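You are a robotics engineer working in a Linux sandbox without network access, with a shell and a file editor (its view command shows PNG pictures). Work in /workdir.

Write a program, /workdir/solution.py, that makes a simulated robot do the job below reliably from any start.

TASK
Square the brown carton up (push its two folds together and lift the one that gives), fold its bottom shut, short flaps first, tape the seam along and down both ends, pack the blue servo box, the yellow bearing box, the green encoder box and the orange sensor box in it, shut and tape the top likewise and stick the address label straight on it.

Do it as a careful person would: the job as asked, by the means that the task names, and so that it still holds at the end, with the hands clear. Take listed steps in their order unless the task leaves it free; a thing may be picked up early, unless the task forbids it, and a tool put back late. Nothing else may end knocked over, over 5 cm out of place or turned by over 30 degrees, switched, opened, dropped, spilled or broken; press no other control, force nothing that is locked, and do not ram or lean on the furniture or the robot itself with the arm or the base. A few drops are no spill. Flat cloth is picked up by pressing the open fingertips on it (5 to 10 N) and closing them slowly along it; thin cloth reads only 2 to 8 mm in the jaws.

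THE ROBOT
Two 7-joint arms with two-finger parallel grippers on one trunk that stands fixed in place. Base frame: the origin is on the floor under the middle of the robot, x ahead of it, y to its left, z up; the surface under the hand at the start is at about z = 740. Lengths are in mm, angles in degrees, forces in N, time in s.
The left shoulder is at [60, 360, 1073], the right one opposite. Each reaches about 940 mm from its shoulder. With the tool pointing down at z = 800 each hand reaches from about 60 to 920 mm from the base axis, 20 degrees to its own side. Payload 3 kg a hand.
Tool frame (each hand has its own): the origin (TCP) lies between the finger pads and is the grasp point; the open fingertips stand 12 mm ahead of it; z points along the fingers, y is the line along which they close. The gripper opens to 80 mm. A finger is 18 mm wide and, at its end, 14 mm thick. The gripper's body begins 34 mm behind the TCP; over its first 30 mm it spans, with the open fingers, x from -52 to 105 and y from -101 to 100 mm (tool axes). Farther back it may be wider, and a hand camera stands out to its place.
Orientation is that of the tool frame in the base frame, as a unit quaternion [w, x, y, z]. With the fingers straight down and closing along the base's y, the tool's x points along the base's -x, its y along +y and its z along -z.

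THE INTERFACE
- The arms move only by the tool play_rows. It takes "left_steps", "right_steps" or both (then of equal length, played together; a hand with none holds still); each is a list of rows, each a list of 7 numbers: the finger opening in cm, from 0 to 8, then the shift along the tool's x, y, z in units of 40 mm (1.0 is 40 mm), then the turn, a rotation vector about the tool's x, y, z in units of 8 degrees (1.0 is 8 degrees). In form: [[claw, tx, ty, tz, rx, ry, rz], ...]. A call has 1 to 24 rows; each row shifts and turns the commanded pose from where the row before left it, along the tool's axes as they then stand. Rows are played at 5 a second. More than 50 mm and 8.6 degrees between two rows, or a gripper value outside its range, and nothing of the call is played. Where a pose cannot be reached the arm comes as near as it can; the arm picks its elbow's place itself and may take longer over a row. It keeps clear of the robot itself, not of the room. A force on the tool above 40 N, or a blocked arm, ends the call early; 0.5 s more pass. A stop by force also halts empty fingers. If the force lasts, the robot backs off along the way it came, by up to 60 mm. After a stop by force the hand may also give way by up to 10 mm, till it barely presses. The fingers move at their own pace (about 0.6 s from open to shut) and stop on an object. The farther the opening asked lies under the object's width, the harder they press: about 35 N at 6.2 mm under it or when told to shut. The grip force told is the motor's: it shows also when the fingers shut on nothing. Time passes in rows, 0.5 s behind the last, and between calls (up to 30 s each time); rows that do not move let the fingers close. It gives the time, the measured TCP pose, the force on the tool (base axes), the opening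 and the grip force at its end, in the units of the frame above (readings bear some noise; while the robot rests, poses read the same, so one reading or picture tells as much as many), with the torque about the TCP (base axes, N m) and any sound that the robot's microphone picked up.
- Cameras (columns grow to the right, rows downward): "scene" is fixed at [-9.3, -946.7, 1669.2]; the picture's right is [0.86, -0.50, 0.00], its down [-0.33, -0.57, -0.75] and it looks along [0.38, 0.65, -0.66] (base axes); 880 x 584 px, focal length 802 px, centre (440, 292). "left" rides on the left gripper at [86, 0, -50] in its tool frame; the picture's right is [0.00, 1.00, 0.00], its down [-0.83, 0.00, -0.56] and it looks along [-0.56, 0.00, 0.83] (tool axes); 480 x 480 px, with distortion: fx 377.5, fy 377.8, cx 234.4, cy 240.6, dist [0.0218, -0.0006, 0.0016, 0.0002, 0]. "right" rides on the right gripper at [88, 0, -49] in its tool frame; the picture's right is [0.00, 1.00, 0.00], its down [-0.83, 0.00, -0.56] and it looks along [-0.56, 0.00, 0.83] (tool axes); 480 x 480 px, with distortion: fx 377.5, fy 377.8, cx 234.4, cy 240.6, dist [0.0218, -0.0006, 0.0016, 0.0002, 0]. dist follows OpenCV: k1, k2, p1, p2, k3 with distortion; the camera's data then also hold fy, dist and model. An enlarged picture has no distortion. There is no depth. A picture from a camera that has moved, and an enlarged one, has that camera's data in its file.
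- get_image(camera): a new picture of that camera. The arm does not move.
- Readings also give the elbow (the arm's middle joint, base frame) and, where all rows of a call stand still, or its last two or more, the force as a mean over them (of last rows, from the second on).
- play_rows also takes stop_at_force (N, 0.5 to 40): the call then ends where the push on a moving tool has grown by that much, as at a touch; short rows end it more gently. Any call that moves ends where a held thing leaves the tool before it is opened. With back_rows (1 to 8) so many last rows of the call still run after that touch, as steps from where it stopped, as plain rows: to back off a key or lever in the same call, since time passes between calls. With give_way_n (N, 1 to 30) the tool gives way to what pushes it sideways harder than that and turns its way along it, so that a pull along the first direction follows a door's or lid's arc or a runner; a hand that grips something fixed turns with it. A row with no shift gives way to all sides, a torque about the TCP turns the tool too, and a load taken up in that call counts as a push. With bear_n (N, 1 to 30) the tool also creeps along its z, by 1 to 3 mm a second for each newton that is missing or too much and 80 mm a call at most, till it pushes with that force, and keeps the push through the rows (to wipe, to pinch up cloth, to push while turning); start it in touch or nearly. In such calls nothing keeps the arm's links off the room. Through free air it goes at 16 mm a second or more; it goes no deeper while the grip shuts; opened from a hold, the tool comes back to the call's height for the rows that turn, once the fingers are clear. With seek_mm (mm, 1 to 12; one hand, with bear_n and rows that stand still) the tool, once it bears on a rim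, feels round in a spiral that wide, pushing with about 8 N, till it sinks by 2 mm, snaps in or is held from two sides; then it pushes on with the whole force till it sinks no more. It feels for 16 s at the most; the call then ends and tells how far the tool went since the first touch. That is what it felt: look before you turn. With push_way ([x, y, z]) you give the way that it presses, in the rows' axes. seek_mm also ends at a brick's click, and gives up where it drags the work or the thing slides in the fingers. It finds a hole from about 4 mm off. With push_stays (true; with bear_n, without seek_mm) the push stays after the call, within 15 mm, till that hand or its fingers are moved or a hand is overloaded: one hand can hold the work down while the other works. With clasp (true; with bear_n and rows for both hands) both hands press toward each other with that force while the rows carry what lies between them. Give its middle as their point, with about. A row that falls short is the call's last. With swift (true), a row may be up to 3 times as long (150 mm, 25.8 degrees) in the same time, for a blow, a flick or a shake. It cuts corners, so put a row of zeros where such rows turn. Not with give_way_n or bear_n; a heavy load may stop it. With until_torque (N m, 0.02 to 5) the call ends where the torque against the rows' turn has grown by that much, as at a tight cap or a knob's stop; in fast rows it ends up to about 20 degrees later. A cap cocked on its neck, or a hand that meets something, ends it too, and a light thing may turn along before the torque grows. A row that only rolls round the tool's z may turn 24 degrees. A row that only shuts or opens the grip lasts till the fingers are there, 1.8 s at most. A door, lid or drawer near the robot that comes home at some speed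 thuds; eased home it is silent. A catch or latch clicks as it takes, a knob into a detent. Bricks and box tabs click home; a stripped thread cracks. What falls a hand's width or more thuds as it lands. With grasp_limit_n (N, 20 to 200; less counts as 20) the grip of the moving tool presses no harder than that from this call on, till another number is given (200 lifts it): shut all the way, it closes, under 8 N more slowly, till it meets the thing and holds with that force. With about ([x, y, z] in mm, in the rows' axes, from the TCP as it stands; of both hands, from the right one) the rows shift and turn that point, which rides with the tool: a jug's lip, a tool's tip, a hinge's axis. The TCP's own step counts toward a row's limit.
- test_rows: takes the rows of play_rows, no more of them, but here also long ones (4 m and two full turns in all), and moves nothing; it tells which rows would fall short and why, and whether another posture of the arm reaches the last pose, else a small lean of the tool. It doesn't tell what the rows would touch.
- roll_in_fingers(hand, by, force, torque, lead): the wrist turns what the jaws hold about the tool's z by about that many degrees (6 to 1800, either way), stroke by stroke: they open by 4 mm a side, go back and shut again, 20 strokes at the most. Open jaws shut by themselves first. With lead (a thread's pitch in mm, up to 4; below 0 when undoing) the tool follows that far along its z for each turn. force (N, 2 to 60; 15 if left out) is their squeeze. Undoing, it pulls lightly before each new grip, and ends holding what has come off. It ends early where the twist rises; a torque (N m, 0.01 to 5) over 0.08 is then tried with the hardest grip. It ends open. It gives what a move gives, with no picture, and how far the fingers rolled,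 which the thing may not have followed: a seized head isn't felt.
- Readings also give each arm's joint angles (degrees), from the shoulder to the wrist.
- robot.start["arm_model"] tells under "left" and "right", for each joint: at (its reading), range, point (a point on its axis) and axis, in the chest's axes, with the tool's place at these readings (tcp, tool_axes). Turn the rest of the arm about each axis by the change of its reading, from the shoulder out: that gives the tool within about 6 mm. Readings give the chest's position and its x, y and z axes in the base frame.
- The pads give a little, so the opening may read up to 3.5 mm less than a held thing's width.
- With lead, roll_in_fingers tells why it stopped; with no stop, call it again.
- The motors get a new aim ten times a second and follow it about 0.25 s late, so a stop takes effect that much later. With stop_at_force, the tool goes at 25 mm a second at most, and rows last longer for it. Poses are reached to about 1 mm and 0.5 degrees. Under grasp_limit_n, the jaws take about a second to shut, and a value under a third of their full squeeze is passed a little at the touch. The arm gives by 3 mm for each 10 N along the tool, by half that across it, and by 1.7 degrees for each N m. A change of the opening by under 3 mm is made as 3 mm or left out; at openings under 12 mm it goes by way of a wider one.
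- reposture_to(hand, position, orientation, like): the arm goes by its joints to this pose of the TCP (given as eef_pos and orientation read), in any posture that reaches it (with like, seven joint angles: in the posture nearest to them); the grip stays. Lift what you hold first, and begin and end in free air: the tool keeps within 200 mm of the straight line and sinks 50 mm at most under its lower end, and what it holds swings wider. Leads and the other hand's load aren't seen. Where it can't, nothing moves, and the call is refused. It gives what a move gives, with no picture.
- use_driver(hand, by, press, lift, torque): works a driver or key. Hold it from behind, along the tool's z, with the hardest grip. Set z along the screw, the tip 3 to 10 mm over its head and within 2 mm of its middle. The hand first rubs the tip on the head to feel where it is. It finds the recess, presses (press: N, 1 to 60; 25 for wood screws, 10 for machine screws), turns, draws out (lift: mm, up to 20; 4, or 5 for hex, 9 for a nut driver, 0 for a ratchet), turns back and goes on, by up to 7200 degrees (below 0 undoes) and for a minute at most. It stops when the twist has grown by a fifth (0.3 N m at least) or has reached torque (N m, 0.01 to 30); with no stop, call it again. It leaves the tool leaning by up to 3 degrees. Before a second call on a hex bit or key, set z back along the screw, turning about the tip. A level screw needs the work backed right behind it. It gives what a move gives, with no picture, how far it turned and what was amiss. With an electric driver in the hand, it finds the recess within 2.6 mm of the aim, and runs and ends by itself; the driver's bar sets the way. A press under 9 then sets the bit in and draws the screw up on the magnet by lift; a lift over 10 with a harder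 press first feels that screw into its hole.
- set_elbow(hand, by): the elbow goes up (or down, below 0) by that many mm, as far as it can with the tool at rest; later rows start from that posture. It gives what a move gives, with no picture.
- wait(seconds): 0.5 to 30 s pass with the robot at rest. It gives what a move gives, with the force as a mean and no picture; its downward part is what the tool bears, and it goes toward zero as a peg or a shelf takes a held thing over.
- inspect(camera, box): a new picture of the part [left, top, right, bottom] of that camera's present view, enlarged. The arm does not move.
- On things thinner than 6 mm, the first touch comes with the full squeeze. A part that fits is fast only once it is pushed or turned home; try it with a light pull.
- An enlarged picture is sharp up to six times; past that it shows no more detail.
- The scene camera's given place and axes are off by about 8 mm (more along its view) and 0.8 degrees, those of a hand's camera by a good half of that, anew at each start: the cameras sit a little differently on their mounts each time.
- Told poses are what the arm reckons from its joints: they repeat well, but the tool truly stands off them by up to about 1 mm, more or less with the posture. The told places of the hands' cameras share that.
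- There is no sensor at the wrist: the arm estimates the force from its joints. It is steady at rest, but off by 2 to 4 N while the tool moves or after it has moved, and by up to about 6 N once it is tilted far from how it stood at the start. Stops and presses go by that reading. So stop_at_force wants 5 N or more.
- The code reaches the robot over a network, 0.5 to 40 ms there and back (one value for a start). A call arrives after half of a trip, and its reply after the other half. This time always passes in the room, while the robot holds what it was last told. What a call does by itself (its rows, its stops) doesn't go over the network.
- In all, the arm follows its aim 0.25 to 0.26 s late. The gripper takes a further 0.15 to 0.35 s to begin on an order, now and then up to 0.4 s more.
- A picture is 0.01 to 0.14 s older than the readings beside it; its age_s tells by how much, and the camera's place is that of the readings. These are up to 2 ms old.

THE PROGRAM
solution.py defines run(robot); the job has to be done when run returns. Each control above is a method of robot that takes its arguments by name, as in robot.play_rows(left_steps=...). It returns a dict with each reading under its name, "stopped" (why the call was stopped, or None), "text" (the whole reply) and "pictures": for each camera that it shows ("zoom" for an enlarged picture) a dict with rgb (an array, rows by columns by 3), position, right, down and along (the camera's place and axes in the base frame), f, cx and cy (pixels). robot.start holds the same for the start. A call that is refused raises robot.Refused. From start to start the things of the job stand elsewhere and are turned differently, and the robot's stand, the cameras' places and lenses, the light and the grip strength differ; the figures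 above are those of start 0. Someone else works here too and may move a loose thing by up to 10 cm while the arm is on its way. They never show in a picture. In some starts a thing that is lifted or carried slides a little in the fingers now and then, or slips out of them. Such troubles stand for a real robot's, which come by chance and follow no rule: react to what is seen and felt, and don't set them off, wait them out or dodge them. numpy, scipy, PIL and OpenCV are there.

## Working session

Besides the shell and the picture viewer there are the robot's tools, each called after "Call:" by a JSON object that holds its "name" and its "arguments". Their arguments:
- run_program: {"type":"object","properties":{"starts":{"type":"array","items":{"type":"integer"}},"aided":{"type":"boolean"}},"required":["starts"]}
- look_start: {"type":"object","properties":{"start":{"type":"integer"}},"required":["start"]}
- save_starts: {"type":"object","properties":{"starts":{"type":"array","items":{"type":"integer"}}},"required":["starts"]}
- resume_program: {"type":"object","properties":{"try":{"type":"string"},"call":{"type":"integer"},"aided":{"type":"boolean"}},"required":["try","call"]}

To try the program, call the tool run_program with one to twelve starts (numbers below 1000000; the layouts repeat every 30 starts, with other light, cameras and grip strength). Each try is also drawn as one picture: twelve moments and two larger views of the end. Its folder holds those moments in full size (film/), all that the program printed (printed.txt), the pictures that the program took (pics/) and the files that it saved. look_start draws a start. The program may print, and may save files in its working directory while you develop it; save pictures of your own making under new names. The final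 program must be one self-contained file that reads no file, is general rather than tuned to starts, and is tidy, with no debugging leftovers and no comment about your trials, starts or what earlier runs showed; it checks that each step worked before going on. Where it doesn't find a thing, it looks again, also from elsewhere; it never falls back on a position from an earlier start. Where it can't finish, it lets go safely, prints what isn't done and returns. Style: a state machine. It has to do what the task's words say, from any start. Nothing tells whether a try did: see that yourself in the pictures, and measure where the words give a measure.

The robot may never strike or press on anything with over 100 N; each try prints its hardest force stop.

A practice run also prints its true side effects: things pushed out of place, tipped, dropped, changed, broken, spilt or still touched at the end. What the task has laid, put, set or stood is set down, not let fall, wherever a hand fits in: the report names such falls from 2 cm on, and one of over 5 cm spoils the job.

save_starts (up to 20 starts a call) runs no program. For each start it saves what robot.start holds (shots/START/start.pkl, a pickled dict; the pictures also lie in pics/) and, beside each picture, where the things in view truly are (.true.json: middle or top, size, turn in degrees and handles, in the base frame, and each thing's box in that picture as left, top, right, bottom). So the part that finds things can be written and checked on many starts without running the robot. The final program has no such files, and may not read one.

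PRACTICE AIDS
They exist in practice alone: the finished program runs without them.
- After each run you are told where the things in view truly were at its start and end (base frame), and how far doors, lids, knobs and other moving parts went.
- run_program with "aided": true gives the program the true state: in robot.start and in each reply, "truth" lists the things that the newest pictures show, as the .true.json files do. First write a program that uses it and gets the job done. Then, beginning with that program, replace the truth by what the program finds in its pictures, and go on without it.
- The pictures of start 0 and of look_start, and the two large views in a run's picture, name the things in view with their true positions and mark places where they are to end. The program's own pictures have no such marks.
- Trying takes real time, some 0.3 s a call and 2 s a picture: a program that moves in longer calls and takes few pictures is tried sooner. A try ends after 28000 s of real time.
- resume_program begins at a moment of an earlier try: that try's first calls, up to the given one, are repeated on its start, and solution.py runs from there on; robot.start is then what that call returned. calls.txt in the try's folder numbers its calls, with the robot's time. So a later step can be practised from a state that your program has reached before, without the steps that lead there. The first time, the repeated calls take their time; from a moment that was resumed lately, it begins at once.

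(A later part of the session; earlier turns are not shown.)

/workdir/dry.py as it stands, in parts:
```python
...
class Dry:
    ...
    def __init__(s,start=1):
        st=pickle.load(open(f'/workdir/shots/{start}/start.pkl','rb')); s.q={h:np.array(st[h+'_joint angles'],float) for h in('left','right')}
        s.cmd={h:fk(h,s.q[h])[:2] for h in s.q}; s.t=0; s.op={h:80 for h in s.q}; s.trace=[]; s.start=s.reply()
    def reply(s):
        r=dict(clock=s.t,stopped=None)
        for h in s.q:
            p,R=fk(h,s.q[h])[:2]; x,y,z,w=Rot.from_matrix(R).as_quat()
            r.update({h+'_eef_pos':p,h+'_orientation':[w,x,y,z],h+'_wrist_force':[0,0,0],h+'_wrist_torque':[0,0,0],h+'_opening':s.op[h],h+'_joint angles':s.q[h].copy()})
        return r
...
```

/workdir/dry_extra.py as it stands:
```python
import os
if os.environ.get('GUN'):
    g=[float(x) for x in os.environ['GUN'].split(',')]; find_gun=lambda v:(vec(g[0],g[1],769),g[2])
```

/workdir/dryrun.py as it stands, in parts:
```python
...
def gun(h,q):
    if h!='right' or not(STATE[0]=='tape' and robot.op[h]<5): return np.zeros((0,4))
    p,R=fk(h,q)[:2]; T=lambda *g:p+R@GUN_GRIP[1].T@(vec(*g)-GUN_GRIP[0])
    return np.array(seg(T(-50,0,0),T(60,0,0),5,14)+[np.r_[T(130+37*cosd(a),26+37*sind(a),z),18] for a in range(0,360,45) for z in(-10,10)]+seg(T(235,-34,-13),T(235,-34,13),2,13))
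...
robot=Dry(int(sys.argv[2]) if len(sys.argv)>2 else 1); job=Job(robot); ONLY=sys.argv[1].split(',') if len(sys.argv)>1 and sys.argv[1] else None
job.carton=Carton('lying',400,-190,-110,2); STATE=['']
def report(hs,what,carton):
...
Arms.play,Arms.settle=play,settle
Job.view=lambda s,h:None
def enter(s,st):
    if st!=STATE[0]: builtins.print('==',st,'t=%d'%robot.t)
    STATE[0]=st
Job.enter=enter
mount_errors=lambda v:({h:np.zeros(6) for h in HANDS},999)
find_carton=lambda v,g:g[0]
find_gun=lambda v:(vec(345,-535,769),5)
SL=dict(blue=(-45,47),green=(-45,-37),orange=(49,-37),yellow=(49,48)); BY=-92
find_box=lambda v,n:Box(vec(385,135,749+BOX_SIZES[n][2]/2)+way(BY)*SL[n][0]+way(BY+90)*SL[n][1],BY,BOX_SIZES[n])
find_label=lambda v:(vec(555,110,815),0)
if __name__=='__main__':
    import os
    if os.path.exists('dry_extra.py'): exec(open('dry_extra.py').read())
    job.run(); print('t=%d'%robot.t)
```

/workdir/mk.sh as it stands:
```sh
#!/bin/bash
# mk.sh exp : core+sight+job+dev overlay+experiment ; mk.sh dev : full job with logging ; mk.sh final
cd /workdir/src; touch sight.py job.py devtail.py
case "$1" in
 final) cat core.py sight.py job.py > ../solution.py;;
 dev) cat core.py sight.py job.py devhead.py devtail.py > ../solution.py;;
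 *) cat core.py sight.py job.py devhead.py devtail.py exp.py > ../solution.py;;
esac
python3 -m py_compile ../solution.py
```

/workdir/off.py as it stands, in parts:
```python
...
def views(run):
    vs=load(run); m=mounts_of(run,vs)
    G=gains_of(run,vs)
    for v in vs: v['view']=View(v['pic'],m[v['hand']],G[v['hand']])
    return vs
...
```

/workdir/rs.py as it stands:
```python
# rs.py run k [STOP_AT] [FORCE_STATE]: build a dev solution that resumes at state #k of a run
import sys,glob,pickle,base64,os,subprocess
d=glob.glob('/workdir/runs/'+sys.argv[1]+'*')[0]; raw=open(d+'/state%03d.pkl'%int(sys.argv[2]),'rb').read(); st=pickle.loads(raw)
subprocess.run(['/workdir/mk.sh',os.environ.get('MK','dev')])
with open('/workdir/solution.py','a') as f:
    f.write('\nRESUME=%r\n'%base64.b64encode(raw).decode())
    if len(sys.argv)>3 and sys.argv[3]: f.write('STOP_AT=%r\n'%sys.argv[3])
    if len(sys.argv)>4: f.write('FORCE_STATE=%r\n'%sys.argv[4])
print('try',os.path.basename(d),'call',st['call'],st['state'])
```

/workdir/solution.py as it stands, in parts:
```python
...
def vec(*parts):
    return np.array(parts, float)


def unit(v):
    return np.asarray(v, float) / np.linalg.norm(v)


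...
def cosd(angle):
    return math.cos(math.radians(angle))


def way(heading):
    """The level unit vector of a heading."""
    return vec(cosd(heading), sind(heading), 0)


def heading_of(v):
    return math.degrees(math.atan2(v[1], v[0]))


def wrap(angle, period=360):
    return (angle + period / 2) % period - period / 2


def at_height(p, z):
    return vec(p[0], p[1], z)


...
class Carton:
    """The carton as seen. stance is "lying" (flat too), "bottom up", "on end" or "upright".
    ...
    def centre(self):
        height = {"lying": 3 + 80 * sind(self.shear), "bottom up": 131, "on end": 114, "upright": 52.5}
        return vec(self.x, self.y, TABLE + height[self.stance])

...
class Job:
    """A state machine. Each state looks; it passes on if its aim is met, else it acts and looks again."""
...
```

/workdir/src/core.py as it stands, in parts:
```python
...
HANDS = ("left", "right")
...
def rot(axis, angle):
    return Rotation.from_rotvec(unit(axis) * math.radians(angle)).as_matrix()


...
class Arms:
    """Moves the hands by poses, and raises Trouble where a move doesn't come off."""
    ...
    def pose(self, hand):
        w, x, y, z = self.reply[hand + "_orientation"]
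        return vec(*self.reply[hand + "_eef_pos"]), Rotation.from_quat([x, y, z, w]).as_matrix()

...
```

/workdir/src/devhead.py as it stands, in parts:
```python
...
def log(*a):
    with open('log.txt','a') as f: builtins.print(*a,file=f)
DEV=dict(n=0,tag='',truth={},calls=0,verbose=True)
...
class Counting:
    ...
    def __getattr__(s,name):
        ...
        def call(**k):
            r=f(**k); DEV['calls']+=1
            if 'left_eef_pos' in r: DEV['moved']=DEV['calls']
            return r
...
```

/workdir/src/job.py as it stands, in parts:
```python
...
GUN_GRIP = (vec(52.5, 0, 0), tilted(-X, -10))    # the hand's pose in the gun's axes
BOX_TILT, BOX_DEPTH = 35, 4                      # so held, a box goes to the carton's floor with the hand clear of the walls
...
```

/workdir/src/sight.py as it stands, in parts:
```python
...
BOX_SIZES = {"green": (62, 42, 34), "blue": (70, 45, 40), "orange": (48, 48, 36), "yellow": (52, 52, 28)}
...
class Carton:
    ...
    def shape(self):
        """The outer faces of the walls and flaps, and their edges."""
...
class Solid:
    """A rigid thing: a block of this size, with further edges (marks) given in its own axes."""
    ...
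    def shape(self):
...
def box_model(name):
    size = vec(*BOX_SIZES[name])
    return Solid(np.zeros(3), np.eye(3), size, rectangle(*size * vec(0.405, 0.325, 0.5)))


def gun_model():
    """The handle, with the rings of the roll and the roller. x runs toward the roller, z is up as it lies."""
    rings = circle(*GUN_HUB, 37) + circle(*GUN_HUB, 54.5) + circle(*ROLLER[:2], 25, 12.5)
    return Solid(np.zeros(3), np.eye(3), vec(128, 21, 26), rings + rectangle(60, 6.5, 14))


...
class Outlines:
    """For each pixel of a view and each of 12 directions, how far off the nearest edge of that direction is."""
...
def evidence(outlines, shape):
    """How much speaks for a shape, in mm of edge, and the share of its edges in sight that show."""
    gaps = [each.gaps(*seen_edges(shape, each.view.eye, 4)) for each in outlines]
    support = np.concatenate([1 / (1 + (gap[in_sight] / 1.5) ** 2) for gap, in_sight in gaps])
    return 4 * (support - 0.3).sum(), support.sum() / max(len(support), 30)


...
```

```bash
cd /workdir && cat > src/devtail.py <<'EOF'
_view=Job.view
def view(s,hand):
    v=_view(s,hand); v.T=dict(DEV['truth']); v.n=DEV['n']; return v
Job.view=view
def freeze(v):
    if isinstance(v,(Carton,Solid)): return ('@'+type(v).__name__,dict(v.__dict__))
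    if isinstance(v,dict): return {k:freeze(x) for k,x in v.items()}
    if isinstance(v,(list,tuple)): return type(v)(freeze(x) for x in v)
    return v
def thaw(v):
    if isinstance(v,tuple) and len(v)==2 and isinstance(v[0],str) and v[0][0]=='@': return globals()[v[0][1:]](**v[1])
    if isinstance(v,dict): return {k:thaw(x) for k,x in v.items()}
    if isinstance(v,(list,tuple)): return type(v)(thaw(x) for x in v)
    return v
class StopHere(Exception): pass
_step=Job.step
def step(s,state):
    DEV['tag']='calib' if state=='calibrate' else state; DEV['k']=DEV.get('k',0)+1; DEV['job']=s
    log('== #%d'%DEV['k'],state,'t=%.0f'%s.arms.reply['clock'],'call',DEV.get('moved',0),'cpu %.0f'%time.process_time())
    with open('state%03d.pkl'%DEV['k'],'wb') as f: pickle.dump(dict(job={k:freeze(v) for k,v in s.__dict__.items() if k!='arms'},state=state,aim=s.arms.aim,jaws=s.arms.jaws,call=DEV.get('moved',0),n=DEV['n'],k=DEV['k'],model=s.arms.model,chest=s.arms.chest),f)
    stop=globals().get('STOP_AT')
    if stop and eval(stop,dict(globals(),s=s,state=state,k=DEV['k'])): raise StopHere
    if state=='recover':
        DEV['recovers']=DEV.get('recovers',0)+1
        if DEV['recovers']>globals().get('MAX_RECOVER',99): s.view('left'); s.view('right'); raise StopHere
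    return _step(s,state)
Job.step=step
def print(*a): builtins.print(*a); log('  PRINT',*a)
def run(robot):
    robot=Counting(robot); state='calibrate'
    if 'RESUME' in globals():
        import base64
        d=pickle.loads(base64.b64decode(RESUME)); robot.start=dict(robot.start,arm_model=d['model']); robot.start['chest position']=d['chest']
    job=Job(robot)
    if 'RESUME' in globals():
        job.__dict__.update({k:thaw(v) for k,v in d['job'].items()})
        job.arms.aim,job.arms.jaws=d['aim'],d['jaws']; DEV.update(calls=d['call'],moved=d['call'],n=d['n'],k=d['k']-1); state=globals().get('FORCE_STATE',d['state'])
    try: globals().get('experiment',Job.run)(job,state)
    except StopHere: pass
def merged(views):
    T={}
    for v in views: T.update(v.T)
    return T
def true_carton(T,guess):
    P=lambda n: vec(*T[n]['pivot'])
    parts={n:t for n,t in T.items() if 'pivot' in t}
    k=T.get('brown carton')
    for end,stance in (('bottom','bottom up'),('top','upright')):
        fl={n.split()[0]:t for n,t in parts.items() if end+' flap' in n}
        zc=Carton(stance,0,0,0).centre[2]
        if ({'front','back'}<=set(fl) or {'left','right'}<=set(fl)) and all(abs(t['pivot'][2]-zc-49)<9 for t in fl.values()):
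            pv={n:at_height(t['pivot'],0) for n,t in fl.items()}
            if 'front' in fl and 'back' in fl: c=(pv['front']+pv['back'])/2; h=heading_of(pv['front']-pv['back'])+90
            if 'left' in fl and 'right' in fl: c=(pv['left']+pv['right'])/2; h=heading_of(pv['left']-pv['right'])
            h=wrap(h-45,180)+45; ang=[90.]*4
            for n,t in fl.items():
                d=pv[n]-c; ang[int(np.argmax([d@way(h),-d@way(h),d@way(h+90),-d@way(h+90)]))]=t['now']
            return Carton(stance,c[0],c[1],h,90,tuple(ang))
    if 'right wall' in parts and abs(T['right wall']['axis'][2])<.2:
        w=-vec(*T['right wall']['axis']); u=np.cross(w,Z); sh=T['right wall']['now']
        if abs(P('right wall')[2]-743)<6 and abs(wrap(heading_of(u)+90))<50:
            if sh<10 and 'back wall' in T: u=unit(at_height(P('back wall')-P('right wall'),0))
            c=P('right wall')+unit(u)*(80*cosd(sh)-110); return Carton('lying',c[0],c[1],heading_of(u),sh)
    if k and abs(k['centre'][2]-854)<6:
        w=[n for n in parts if n.endswith('wall')]; a=vec(*T[w[0]]['axis']); h=wrap(heading_of(a),180); kc=vec(*k['centre']); n=way(h+90)
        c=kc+n*82*np.sign((vec(*T[w[0]]['centre'])-kc)@n); return Carton('on end',c[0],c[1],h)
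    log('  no truth',{n:(t.get('pivot'),t.get('now')) for n,t in parts.items()},k)
def fmt(c): return c and '%s %.1f %.1f h%.1f s%.0f %s'%(c.stance,c.x,c.y,c.heading,c.shear,np.round(c.flaps).astype(int).tolist())
def fs(b): return b and '%s h%.1f tilt %.0f'%(b.centre,b.heading,math.degrees(math.acos(min(1,abs(b.axes[2]).max()))))
def ft(T,name):
    t=[v for n,v in T.items() if n.startswith(name)]
    return t and '%s h%s tilt %s'%(t[0]['centre'],t[0].get('yaw'),t[0].get('tilt'))
_find_carton=find_carton
def find_carton(views,guesses):
    T=merged(views); t0=time.process_time()
    try: t=true_carton(T,guesses[0]) if T else None
    except Exception as e: t=None
    with open('c%03d.pkl'%views[-1].n,'wb') as f: pickle.dump(dict(views=[v.n for v in views],guesses=[g.__dict__ for g in guesses],truth=t and t.__dict__),f)
    seen=_find_carton(views,guesses)
    log('  CARTON v%d'%views[-1].n,'seen',fmt(seen),'%.2f'%evidence([Outlines(v) for v in views],seen.shape())[1] if seen else '','| true',fmt(t),'| %.0fs'%(time.process_time()-t0))
    return seen
_find_gun,_find_box,_find_label,_closely,_taped=find_gun,find_box,find_label,Job.look_closely,taped_places
def share(views,b): return '%.2f'%evidence([Outlines(v) for v in views],b.shape())[1] if b else ''
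def find_gun(view):
    g=_find_gun(view); t=view.T.get('red tape gun')
    log('  GUN v%d'%view.n,fs(g),share([view],g),'| true',t and (vec(*t['centre'])-88*way(t['yaw'])-17.5*way(t['yaw']+90),t['yaw'],t['tilt'])); return g
def find_box(outlines,name):
    b=_find_box(outlines,name); vs=[o.view for o in outlines]
    log('  BOX v%d'%vs[-1].n,name,fs(b),share(vs,b),'| true',ft(merged(vs),name)); return b
def find_label(view,level):
    b=_find_label(view,level); log('  LABEL v%d'%getattr(view,'n',0),fs(b),share([view],b),'| true',ft(view.T,'address label')); return b
def look_closely(s,thing,*a,**k):
    b=None
    try: b=_closely(s,thing,*a,**k); return b
    finally: log('  CLOSE v%d'%DEV['n'],fs(thing),'->',fs(b))
Job.look_closely=look_closely
def taped_places(view,carton,places):
    r=_taped(view,carton,places); log('  TAPE v%d'%view.n,''.join('#' if x else '.' for x in r)); return r
EOF
python3 - <<'EOF'
import re
p='/workdir/src/devhead.py'; s=open(p).read()
s=s.replace("""            r=f(**k); DEV['calls']+=1
""","""            try: r=f(**k)
            except s.robot.Refused as e: log('  REFUSED',name,str(e)[:200]); raise
            DEV['calls']+=1
""")
open(p,'w').write(s)
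p='/workdir/rs.py'; s=open(p).read()
s=s.replace("print('try'","print('try'")
open(p,'w').write(s)
EOF
./mk.sh dev && python3 -m pyflakes solution.py 2>&1 | head; grep -n "heard" runs/057_start4*/log.txt | head -5; ls runs | tail -8; head -c 1500 runs/057_start4*/calls.txt
```

```text
python3.13: No module named pyflakes
1:== #1 calibrate bottom t=0 heard: 
18:== #2 slide_flat bottom t=35 heard: 
27:== #3 slide_flat bottom t=54 heard: 
31:== #4 square bottom t=59 heard: 
49:== #5 square bottom t=96 heard: 
055_start1
056_start1
057_start4
057_start5
057_start6
057_start7
057_start8
057_start9
1 1.2 s play_rows
2 3.3 s play_rows
3 5.6 s play_rows
4 5.7 s get_image
5 8.6 s play_rows
6 8.7 s get_image
7 11.4 s play_rows
8 11.4 s get_image
9 14.4 s play_rows
10 14.5 s get_image
11 17.0 s play_rows
12 18.0 s reposture_to
13 21.9 s play_rows
14 21.9 s get_image
15 24.9 s play_rows
16 24.9 s get_image
17 27.7 s play_rows
18 27.7 s get_image
19 30.7 s play_rows
20 30.7 s get_image
21 34.3 s play_rows
22 35.3 s reposture_to
23 41.9 s reposture_to
24 45.4 s reposture_to
25 45.4 s get_image
26 45.5 s get_image
27 49.0 s play_rows
28 50.0 s play_rows
29 51.3 s play_rows
30 53.0 s play_rows
31 54.3 s play_rows
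32 55.0 s reposture_to
33 59.0 s reposture_to
34 59.0 s get_image
35 59.1 s get_image
36 63.8 s reposture_to
37 65.9 s play_rows
38 67.1 s play_rows
39 68.2 s play_rows
40 69.4 s play_rows
41 71.7 s play_rows
42 77.0 s play_rows
43 79.5 s play_rows
44 82.7 s play_rows
45 91.2 s wait
46 94.5 s play_rows
47 95.5 s play_rows
48 97.3 s reposture_to
49 102.0 s reposture_to
50 102.0 s get_image
51 102.0 s get_image
52 105.4 s reposture_to
53 109.2 s reposture_to
54 110.7 s play_rows
55 112.3 s play_rows
56 117.6 s play_rows
57 122.0 s play_rows
58 124.1 s play_rows
59 125.4 s play_rows
60 127.0 s play_rows
61 131.1 s reposture_to
62 136.8 s reposture_to
63 136.8 s get_image
64 136.9 s get_image
65 140.8 s play_rows
66 143.9 s play_rows
67 150.4 s wait
68 153.0 s play_rows
69 153.9 s play_rows
70 156.5 s reposture_to
71 159.5 s reposture_to
72 159.6 s get_image
73 159.7 s get_i
```

```bash
cd /workdir && python3 - <<'EOF'
p='dry.py'; s=open(p).read()
s=s.replace("s.trace=[]; s.start=s.reply()","s.trace=[]; s.start=s.reply(); s.start['arm_model']=st['arm_model']; s.start['chest position']=st['chest position']")
open(p,'w').write(s)
p='dryrun.py'; s=open(p).read()
a=s.index("Job.view=lambda"); 
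s=s[:a]+'''Job.view=lambda s,h:None
_step=Job.step
def step(s,st):
    if st!='survey': builtins.print('==',st,'t=%d'%robot.t)
    STATE[0]=st; return _step(s,st)
Job.step=step
import os
ENV=lambda k,d:[float(x) for x in os.environ.get(k,d).split(',')]
mount_errors=lambda v:({h:np.zeros(6) for h in HANDS},999)
colour_gains=lambda v:1
Outlines=lambda v:None
CARTON=ENV('CARTON','400,-190,-110'); job.carton=job.last_seen=Carton('lying',*CARTON,2)
find_carton=lambda v,g:g[0]
G=ENV('GUN','440,-535,5')
find_gun=lambda v:replace(gun_model(),centre=vec(G[0],G[1],769)-88*way(G[2])-17.5*way(G[2]+90),axes=rot(Z,G[2]))
SL=dict(blue=(-45,47),green=(-45,-37),orange=(49,-37),yellow=(49,48)); B=ENV('BOARD','385,135,-92')
BOXES={n:replace(box_model(n),centre=vec(B[0],B[1],749+BOX_SIZES[n][2]/2)+way(B[2])*SL[n][0]+way(B[2]+90)*SL[n][1],axes=rot(Z,B[2])) for n in SL}
find_box=lambda v,n:BOXES[n]
L=ENV('LABEL','555,110,0')
find_label=lambda v,z:Solid(vec(L[0],L[1],z),rot(Z,L[2]),vec(75,50,.1),[])
best_solid=lambda o,seeds,*a,**k:seeds[0]
taped_places=lambda v,c,p:np.ones(len(p),bool)
_grip=Arms.grip
def grip(s,h,op,**k):
    r=_grip(s,h,op,**k)
    if op==0 and STATE[0]=='take_gun': return 21
    if op==0 and STATE[0]=='pick_box': return WIDTH[0]
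    return r
Arms.grip=grip
WIDTH=[0]; _grips=Job.grips
def grips(s,b):
    g=_grips(s,b); WIDTH[0]=g[0][2]; builtins.print('   grip',[n for n in b if b[n] is g[0][0]],'side %.0f width %.0f'%g[0][1:]); return g
Job.grips=grips
_down=Job.set_box_down
def set_down(s,pose):
    _down(s,pose); n=[n for n in BOXES if tuple(BOX_SIZES[n])==tuple(s.box[0].size)][0]; BOXES[n]=replace(BOXES[n],centre=pose[0]-Z*(BOX_SIZES[n][2]/2-BOX_DEPTH))
Job.set_box_down=set_down
if __name__=='__main__':
    if os.environ.get('FROM'):
        exec(os.environ['FROM'])
    else: job.run()
    print('t=%d'%robot.t)
'''
s=s.replace("T=lambda *g:p+R@GUN_GRIP[1].T@(vec(*g)-GUN_GRIP[0])","T=lambda *g:p+R@GUN_GRIP[1].T@(vec(*g)-vec(5.5,0,0)-GUN_GRIP[0])")
s=s.replace("job.carton=Carton('lying',400,-190,-110,2); STATE=['']","STATE=['']")
open(p,'w').write(s)
EOF
time python3 dryrun.py 2>&1 | tail -120
```

```text
  fold_long_flaps:1016 l [ 432. -137.  932.] q [44, 17, 9, 127, -2, 14, -5] arms=49
  fold_long_flaps:1016 r [ 484. -219.  932.] q [7, 0, 6, 141, 27, 51, -129] arms=49
  fold_long_flaps:1018 l [ 381.  -55. 1064.] q [41, -12, 11, 141, 9, 30, -13] arms=47
  fold_long_flaps:1018 r [ 535. -301. 1064.] q [1, -5, -1, 124, 19, 73, -129] arms=47
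== take_gun t=190
  take_gun:1057 r [ 406. -556.  769.] q [-51, 21, 19, 158, 6, -6, -44] gun=3
  take_gun:1062 r [ 522. -545.  919.] q [-12, 32, -4, 98, -14, 98, -17] gun=3
== tape t=206
  roll:1087 r [ 572. -107. 1054.] q [-26, 29, 38, 106, 55, 91, 42] arms=53
  roll:1087 r [ 558. -116. 1054.] q [-28, 27, 37, 109, 55, 92, 40] arms=52
  roll:1087 r [ 558. -116. 1099.] q [-28, 22, 38, 108, 58, 95, 43] arms=52
  roll:1087 r [ 506. -148. 1110.] q [-33, 10, 36, 120, 62, 100, 25] arms=38
  tape:1101 l [ 380. -227.  960.] q [69, 28, -6, 97, -6, 57, 98] arms=37
  tape:1103 l [ 425. -126.  954.] q [45, 13, 10, 135, 13, 1, -17] arms=45
  roll:1087 r [ 424. -199. 1102.] q [-37, -4, 31, 136, 62, 109, 8] arms=25
  tape:1106 Sr [ 424. -199. 1102.] q [-4, -4, -2, 136, 61, 107, 9] arms=25 carton=-53
  roll:1087 r [ 297. -279. 1094.] q [-12, -21, -11, 154, 46, 114, -3] arms=25
  roll:1087 r [ 253. -306. 1056.] q [-14, -21, -17, 161, 38, 112, -24] butt=51 arms=58
  roll:1087 r [ 255. -305. 1036.] q [-13, -18, -17, 161, 38, 110, -29] butt=44
  roll:1087 r [ 255. -305.  992.] q [-12, -9, -17, 161, 38, 104, -36] butt=42 arms=55
  roll:1087 r [ 255. -305. 1010.] q [-13, -13, -16, 161, 38, 106, -26] butt=44 arms=55
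  roll:1087 r [ 325. -261. 1184.] q [-11, -24, -6, 143, 52, 122, 36] butt=52
== return_gun t=263
  return_gun:1070 r [ 406. -556.  770.] q [-51, 21, 21, 158, 17, -5, -54] gun=3
  return_gun:1073 r [ 444. -552. 1040.] q [-14, -8, -9, 130, -10, 76, -23] gun=3
== check_tape t=282
== stand_upright t=293
  clasp_and_turn:911 l [421. -76. 883.] q [20, 24, 22, 142, 150, 67, 66] board=6
  clasp_and_turn:911 r [ 530. -256.  882.] q [-9, 44, -1, 103, 54, 111, 90] leaf=-8
  clasp_and_turn:912 l [428. -88. 883.] q [20, 25, 22, 139, 151, 66, 66] board=6
  clasp_and_turn:912 r [ 523. -244.  882.] q [-8, 43, 0, 105, 54, 110, 90] leaf=-8
  clasp_and_turn:915 l [ 418. -113.  888.] q [27, 25, 15, 133, 129, 60, -12] board=13
  clasp_and_turn:915 r [ 419. -296.  886.] q [-22, 24, -1, 143, 68, 95, -13] leaf=-5
== stand_upright t=328
  clasp_and_turn:910 Sl [ 459.  -63. 1067.] q [13, 6, 17, 132, 102, 72, 110] lim=8
  clasp_and_turn:911 l [459. -99. 877.] q [16, 35, 17, 122, 105, 70, 90] board=12 feed=11
  clasp_and_turn:915 r [ 417. -297.  834.] q [-19, 26, -2, 145, 72, 84, -12] gun=12
  clasp_and_turn:919 l [ 417. -113.  821.] q [25, 36, 15, 128, 127, 63, -13] board=7
  clasp_and_turn:919 r [ 417. -297.  821.] q [-19, 29, -2, 144, 72, 84, -13] gun=0
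  clasp_and_turn:920 l [ 417. -102.  821.] q [24, 35, 15, 130, 127, 64, -13] board=7
  clasp_and_turn:920 r [ 417. -308.  821.] q [-20, 29, -3, 143, 71, 84, -13] gun=0
== spread_long_flaps t=362
  spread_long_flaps:1032 l [ 440. -145.  917.] q [49, 21, 3, 118, 16, 30, -51] arms=54
  spread_long_flaps:1032 r [ 440. -265.  917.] q [1, -11, 10, 158, 31, 34, -104] arms=54
== count_boxes t=379
== pick_box t=379
   grip ['green'] side -2 width 62
  pick_box:1181 r [350. 181. 779.] q [77, 38, -13, 114, -60, 29, -56] board=10
  pick_box:1188 r [350. 181. 839.] q [76, 30, -10, 117, -56, 33, -62] board=10
== stow_box t=403
  look:757 Sl [ 393.   -9. 1133.] q [47, -18, -1, 132, 8, 54, -35] arms=26
  look:758 l [ 393.   -9. 1133.] q [47, -18, -1, 132, 8, 54, -35] arms=26
== count_boxes t=425
== pick_box t=437
   grip ['blue'] side -2 width 70
== stow_box t=458
  stow_box:1215 r [ 440. -166.  990.] q [94, -79, -83, 152, -61, 52, -209] lim=0 DRIFT
  set_box_down:1195 r [ 440. -166.  798.] q [100, -90, -114, 146, -93, 45, -209] lim=0 DRIFT
  set_box_down:1196 r [ 440. -166.  770.] q [106, -83, -120, 144, -92, 35, -209] lim=0 DRIFT
  set_box_down:1201 r [ 440. -166.  990.] q [95, -87, -83, 151, -67, 59, -208] lim=0 DRIFT
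  look:757 Sr [ 487. -401. 1133.] q [-8, -20, -2, 130, 12, 76, -118] lim=7
== count_boxes t=479
== pick_box t=490
   grip ['orange'] side -2 width 48
  pick_box:1181 r [346.  87. 781.] q [67, 29, -6, 129, -80, 29, -42] board=12
  pick_box:1188 r [346.  87. 841.] q [65, 20, -4, 133, -72, 31, -52] board=12
== stow_box t=511
  look:757 Sl [ 393.   -9. 1133.] q [47, -18, -1, 132, 8, 54, -35] arms=26
  look:758 l [ 393.   -9. 1133.] q [47, -18, -1, 132, 8, 54, -35] arms=26
== count_boxes t=532
== pick_box t=543
   grip ['yellow'] side -2 width 52
  pick_box:1181 r [431.  84. 773.] q [63, 35, -12, 121, -79, 22, -49] board=4
  pick_box:1188 r [431.  84. 833.] q [61, 26, -10, 125, -72, 25, -58] board=4
== stow_box t=564
  stow_box:1215 r [ 440. -166.  990.] q [94, -79, -83, 152, -61, 53, -209] lim=0 DRIFT
  set_box_down:1195 r [ 440. -166.  826.] q [98, -91, -110, 148, -90, 49, -209] lim=0 DRIFT
  set_box_down:1196 r [ 440. -166.  798.] q [101, -87, -115, 146, -92, 42, -209] lim=0 DRIFT
  set_box_down:1201 r [ 440. -166.  990.] q [95, -87, -83, 151, -67, 59, -208] lim=0 DRIFT
  look:757 Sr [ 487. -401. 1133.] q [-8, -20, -2, 130, 12, 76, -118] lim=7
== count_boxes t=584
== steer t=603
  steer:955 r [ 553. -119.  976.] q [2, 7, 24, 125, -4, 48, -93] arms=36
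  look:757 Sl [ 411.   18. 1133.] q [44, -19, -2, 133, 9, 54, -39] arms=53
  look:758 l [ 411.   18. 1133.] q [43, -19, -1, 133, 9, 54, -39] arms=53
== fold_short_flap t=617
== fold_short_flap t=642
== fold_long_flaps t=667
  fold_long_flaps:1016 l [ 432. -137.  854.] q [54, 27, 1, 126, 11, 5, -15] arms=44
  fold_long_flaps:1016 r [ 484. -219.  854.] q [6, 10, 7, 141, 31, 40, -135] arms=44
  fold_long_flaps:1018 l [381. -55. 985.] q [54, -4, -2, 145, 7, 17, -11] arms=47
  fold_long_flaps:1018 r [ 535. -301.  985.] q [0, 1, 1, 130, 21, 63, -133] arms=47
== take_gun t=688
  take_gun:1057 r [ 406. -556.  769.] q [-51, 21, 19, 158, 6, -6, -44] gun=3
  take_gun:1062 r [ 522. -545.  919.] q [-12, 32, -4, 98, -14, 98, -17] gun=3
== tape t=703
  roll:1087 r [ 572. -107.  976.] q [-24, 37, 35, 106, 51, 86, 36] leaf=8
  roll:1087 r [ 558. -116.  976.] q [-25, 35, 35, 109, 52, 86, 35] leaf=12
  roll:1087 r [ 506. -148. 1032.] q [-31, 19, 35, 122, 58, 93, 19] arms=38
  tape:1101 l [ 380. -227.  882.] q [70, 34, -8, 99, -5, 48, 99] arms=37
  tape:1103 l [ 425. -126.  875.] q [44, 25, 2, 131, -39, -9, 28] arms=45
  roll:1087 r [ 424. -199. 1024.] q [-36, 6, 32, 137, 58, 99, 1] arms=25
  tape:1106 Sr [ 424. -199. 1024.] q [-3, 5, -1, 137, 60, 102, 0] arms=24 carton=-54
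  roll:1087 r [ 297. -279. 1016.] q [-11, -10, -9, 156, 45, 105, -14] arms=25
  roll:1087 r [ 253. -306.  977.] q [-14, -6, -14, 161, 38, 103, -36] butt=44 arms=58
  roll:1087 r [ 255. -305.  957.] q [-14, -2, -14, 161, 39, 100, -41] butt=43
  roll:1087 r [ 255. -305.  913.] q [-13, 8, -13, 159, 40, 96, -47] butt=44 arms=55
  roll:1087 r [ 255. -305.  931.] q [-13, 3, -13, 160, 39, 97, -37] butt=47 arms=55
  roll:1087 r [ 325. -261. 1106.] q [-10, -17, -6, 148, 48, 114, 26] butt=57
== return_gun t=760
  return_gun:1070 r [ 406. -556.  770.] q [-51, 21, 22, 158, 18, -5, -54] gun=3
  return_gun:1073 r [ 444. -552. 1040.] q [-13, -8, -9, 130, -11, 76, -23] gun=3
== check_tape t=780
  look:757 Sr [ 361. -296. 1046.] q [10, -47, -2, 164, 7, 59, -68] lim=9
  look:758 r [ 361. -296. 1046.] q [10, -47, -2, 164, 7, 59, -68] lim=9
== check_label t=791
Not done: the label is 32 degrees askew.
== recover t=794
== withdraw t=796
t=800
real	0m11.568s
user	0m11.417s
sys	0m0.144s
```

```bash
cd /workdir && cat k5.py k6.py; grep -n "def pack" -A48 old/job_2300.py | head -90
```

```text
import sys; sys.argv=['x','']
src=open('dryrun.py').read().split("if __name__")[0]; exec(src)
for hand in HANDS:
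  for side in (-180,-135,-90,-45,-20,0,20,45,90,135,180):
    if abs(side-90*SIGN[hand])>110: continue
    row=''
    for p in ((270,170),(340,170),(340,70),(430,170),(430,70),(340,260),(480,200),(400,0)):
        r=tilted(way(side),35); like=[20*SIGN[hand] if hand=='left' else 35,0,0,140,0,50,wrap(-(side-180)+15 ) ]
        az=heading_of(vec(*p,0)-r[:,2]*200-vec(60,360*SIGN[hand],0)); like=[-SIGN[hand]*az,10,0,135,0,55,wrap(SIGN[hand]*(side+180-az)+45)-45]
        q=near_ik(hand,vec(*p,850),r,like)
        if q is None: row+=' | none'; continue
        m=999
        for z in (830,810,790,770):
            q=step_ik(hand,vec(*p,z),r,q); m=min(m,np.minimum(q-LO,HI-q).min())
        e=np.linalg.norm(fk(hand,q)[0]-vec(*p,770))
        if p==(340,170): q0=q
        row+=' | %3d%s'%(m,'!' if e>1 else ' ')
    print(hand,side,row,q0)
import sys; sys.argv=['x','']
src=open('dryrun.py').read().split("if __name__")[0]; exec(src)
for hand,p,side in (('right',(440,-166),90),('right',(440,-244),-90),('left',(440,-244),-90),('left',(440,-166),90)):
    print(hand,p,side); 
    for z in (775,980): kin.branches(hand,vec(*p,z),tilted(way(side),35),n=40,top=3)
434:    def pack(self):
435-        plan = (("green", "left", 180, None), ("blue", "right", 0, None), ("yellow", "right", 0, "blue"),
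436-                ("orange", "left", 180, "green"))
437-        for name, hand, turn, under in plan:
438-            if name not in self.packed:
439-                self.pack_box(name, hand, turn, under)
440-                return "pack"
441-        return "steer"
442-
443:    def pack_box(self, name, hand, turn, under):
444-        arms, carton = self.arms, self.carton
445-        self.park("left" if hand == "right" else "right")
446-        arms.settle(hand, looking(vec(350, 140, 1090), vec(400, 140, 770), 0))
447-        box = find_box([self.view(hand)], name)
448-        side = way(box.heading + 90 + turn)
449-        width, height = box.size[1 if turn % 180 else 0], box.size[2]
450-        depth = min(4, height - 28)
451-        grasp, r = box.centre + Z * (height / 2 - depth), tilted(side, 35)
452-        out = way(carton.heading + 90) * SIGN[hand]
453-        arms.go(hand, (grasp + Z * 60, r, width + 22))
454-        arms.go(hand, (grasp, r), step=12, rest=1)
455-        arms.grip(hand, 0, limit=25)
456-        arms.go(hand, (grasp + Z * 60, r), step=20)
457-        self.view(hand)
458-        column = carton.point(0, 39 * SIGN[hand], 0)
459-        floor = self.packed[under] if under else TABLE + (7.5 if width > 56 else 3.5)
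460-        r = tilted(out, 35)
461-        arms.go(hand, (at_height(grasp, 980), tilted(unit(side + out), 35)), (at_height(column, 980), r))
462-        down_at = floor + height - depth
463-        arms.go(hand, (at_height(column, down_at + 14), r), step=15, rest=1)
464-        arms.go(hand, (at_height(column, down_at - 4), r), step=3, stop_at_force=7)
465-        arms.grip(hand, width + 12)
466-        arms.go(hand, (at_height(column, 990), r), step=15)
467-        self.packed[name] = floor + height
468-        self.look(hand, carton.point(-20, 110 * SIGN[hand], 330), carton.centre, -90 * SIGN[hand])
469-
470-    # ------------------------------------------------------------ the label
471-
472-    def label(self):
473-        arms, carton = self.arms, self.see_carton()
474-        self.park("left")
475-        centre, heading = find_label(self.look("right", vec(450, 100, 1080), vec(560, 110, 815), 0))
476-
477-        def pinching(tip, ahead, pitch, opening=0):
478-            r = frame(ahead * cosd(pitch) - Z * sind(pitch), np.cross(ahead, Z))
479-            return placed(tip + (ahead * sind(pitch) + Z * cosd(pitch)) * opening / 2, r, TIP)
480-
481-        ahead = way(heading)
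482-        p, r = pinching(centre - ahead * 22.5 + Z * 5, ahead, 42)
483-        back = -r[:, 2]
484-        arms.go("right", (vec(450, -50, 1080), down(90)), (p + back * 60 + Z * 100, r, 40), (p + back * 40, r))
485-        arms.go("right", (p, r), step=10, rest=1)
486-        arms.grip("right", 0)
487-        arms.go("right", (p + back * 10 + Z * 15, r), (p + back * 25 + Z * 40, r), (p + back * 40 + Z * 60, r), step=5)
488-        self.view("right")
489-        ahead, edge = way(carton.heading), carton.point(35, -53, LID)
490-
491-        def laying(behind, up, opening=0):
```

```bash
cd /workdir && python3 dryrun.py pick_box,stow_box,count_boxes 2>&1 | sed -n '/== count_boxes/,$p' | head -64
```

```text
== count_boxes t=379
== pick_box t=379
  see_boxes:1135 Sl [ 400.  450. 1120.] q [-15, -37, 0, 146, 0, 71, -15] 
  look:757 Sr [ 370.  107. 1020.] q [53, 5, 1, 121, 12, 54, 47] 
  look:758 r [ 370.  107. 1020.] q [53, 5, 1, 121, 12, 54, 47] 
  look:757 Sr [ 448.   21. 1006.] q [30, 8, 4, 120, 38, 66, 9] 
  look:758 r [ 448.   21. 1006.] q [30, 8, 4, 120, 38, 66, 9] 
  look:757 Sr [ 507.   88. 1009.] q [28, 35, 10, 79, 24, 93, 29] 
  look:758 r [ 507.   88. 1009.] q [28, 35, 10, 79, 24, 93, 29] 
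   grip ['green'] side -2 width 62
  pick_box:1176 Sr [350. 181. 979.] q [77, 14, -10, 119, -46, 44, -77] 
  pick_box:1177 r [350. 181. 839.] q [78, 30, -12, 117, -55, 33, -63] 
  pick_box:1180 r [350. 181. 814.] q [78, 33, -13, 116, -57, 31, -60] 
  pick_box:1181 r [350. 181. 779.] q [77, 38, -13, 114, -60, 29, -56] board=10
  pick_box:1188 r [350. 181. 839.] q [76, 30, -10, 117, -56, 33, -62] board=10
  pick_box:1189 r [350. 181. 989.] q [74, 13, -7, 118, -46, 46, -77] 
== stow_box t=403
  stow_box:1215 r [ 440. -244.  990.] q [53, -10, -23, 142, -35, 71, -40] 
  set_box_down:1195 r [ 440. -244.  792.] q [49, 20, -21, 143, -37, 41, -30] 
  set_box_down:1196 r [ 440. -244.  764.] q [47, 25, -20, 142, -38, 38, -28] 
  set_box_down:1201 r [ 440. -244.  990.] q [48, -10, -18, 142, -35, 71, -41] 
== count_boxes t=425
  see_boxes:1135 Sl [ 400.  450. 1120.] q [-15, -37, 0, 146, 0, 71, -15] 
  look:757 Sr [ 420. -233. 1042.] q [18, -24, -2, 147, 8, 62, 12] 
  look:758 r [ 420. -233. 1042.] q [18, -24, -2, 147, 8, 62, 12] 
  look:757 Sr [ 498. -319. 1029.] q [-4, 1, 0, 123, 21, 85, -17] 
  look:758 r [ 498. -319. 1029.] q [-4, 1, 0, 123, 21, 85, -17] 
  look:757 Sr [ 557. -252. 1031.] q [5, 19, 2, 98, 13, 100, 1] 
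  look:758 r [ 557. -252. 1031.] q [5, 19, 2, 98, 13, 100, 1] 
== pick_box t=437
  see_boxes:1135 Sl [ 400.  450. 1120.] q [-15, -37, 0, 146, 0, 71, -15] 
  look:757 Sr [ 370.  107. 1020.] q [53, 5, 1, 121, 12, 54, 47] 
  look:758 r [ 370.  107. 1020.] q [53, 5, 1, 121, 12, 54, 47] 
  look:757 Sr [ 448.   21. 1006.] q [30, 8, 4, 120, 38, 66, 9] 
  look:758 r [ 448.   21. 1006.] q [30, 8, 4, 120, 38, 66, 9] 
  look:757 Sr [ 507.   88. 1009.] q [28, 35, 10, 79, 24, 93, 29] 
  look:758 r [ 507.   88. 1009.] q [28, 35, 10, 79, 24, 93, 29] 
   grip ['blue'] side -2 width 70
  pick_box:1176 Sr [434. 178. 985.] q [72, 19, -13, 112, -44, 40, -86] 
  pick_box:1177 r [434. 178. 845.] q [73, 34, -15, 111, -52, 29, -72] 
  pick_box:1180 r [434. 178. 820.] q [73, 37, -16, 110, -53, 27, -70] 
  pick_box:1181 r [434. 178. 785.] q [73, 42, -16, 108, -55, 25, -66] 
  pick_box:1188 r [434. 178. 845.] q [71, 34, -14, 111, -53, 29, -72] 
  pick_box:1189 r [434. 178. 995.] q [69, 18, -10, 112, -44, 42, -86] 
== stow_box t=458
  stow_box:1215 r [ 440. -166.  990.] q [94, -79, -83, 152, -61, 52, -209] lim=0 DRIFT
  set_box_down:1195 r [ 440. -166.  798.] q [100, -90, -114, 146, -93, 45, -209] lim=0 DRIFT
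  set_box_down:1196 r [ 440. -166.  770.] q [106, -83, -120, 144, -92, 35, -209] lim=0 DRIFT
  set_box_down:1201 r [ 440. -166.  990.] q [95, -87, -83, 151, -67, 59, -208] lim=0 DRIFT
== count_boxes t=479
  see_boxes:1135 Sl [ 400.  450. 1120.] q [-15, -37, 0, 146, 0, 71, -15] 
  look:757 Sr [ 420. -233. 1042.] q [18, -24, -2, 147, 8, 62, 12] 
  look:758 r [ 420. -233. 1042.] q [18, -24, -2, 147, 8, 62, 12] 
  look:757 Sr [ 498. -319. 1029.] q [-4, 1, 0, 123, 21, 85, -17] 
  look:758 r [ 498. -319. 1029.] q [-4, 1, 0, 123, 21, 85, -17] 
  look:757 Sr [ 557. -252. 1031.] q [5, 19, 2, 98, 13, 100, 1] 
  look:758 r [ 557. -252. 1031.] q [5, 19, 2, 98, 13, 100, 1] 
== pick_box t=490
  see_boxes:1135 Sl [ 400.  450. 1120.] q [-15, -37, 0, 146, 0, 71, -15] 
  look:757 Sr [ 370.  107. 1020.] q [53, 5, 1, 121, 12, 54, 47] 
  look:758 r [ 370.  107. 1020.] q [53, 5, 1, 121, 12, 54, 47] 
  look:757 Sr [ 448.   21. 1006.] q [30, 8, 4, 120, 38, 66, 9] 
  look:758 r [ 448.   21. 1006.] q [30, 8, 4, 120, 38, 66, 9] 
  look:757 Sr [ 507.   88. 1009.] q [28, 35, 10, 79, 24, 93, 29] 
```

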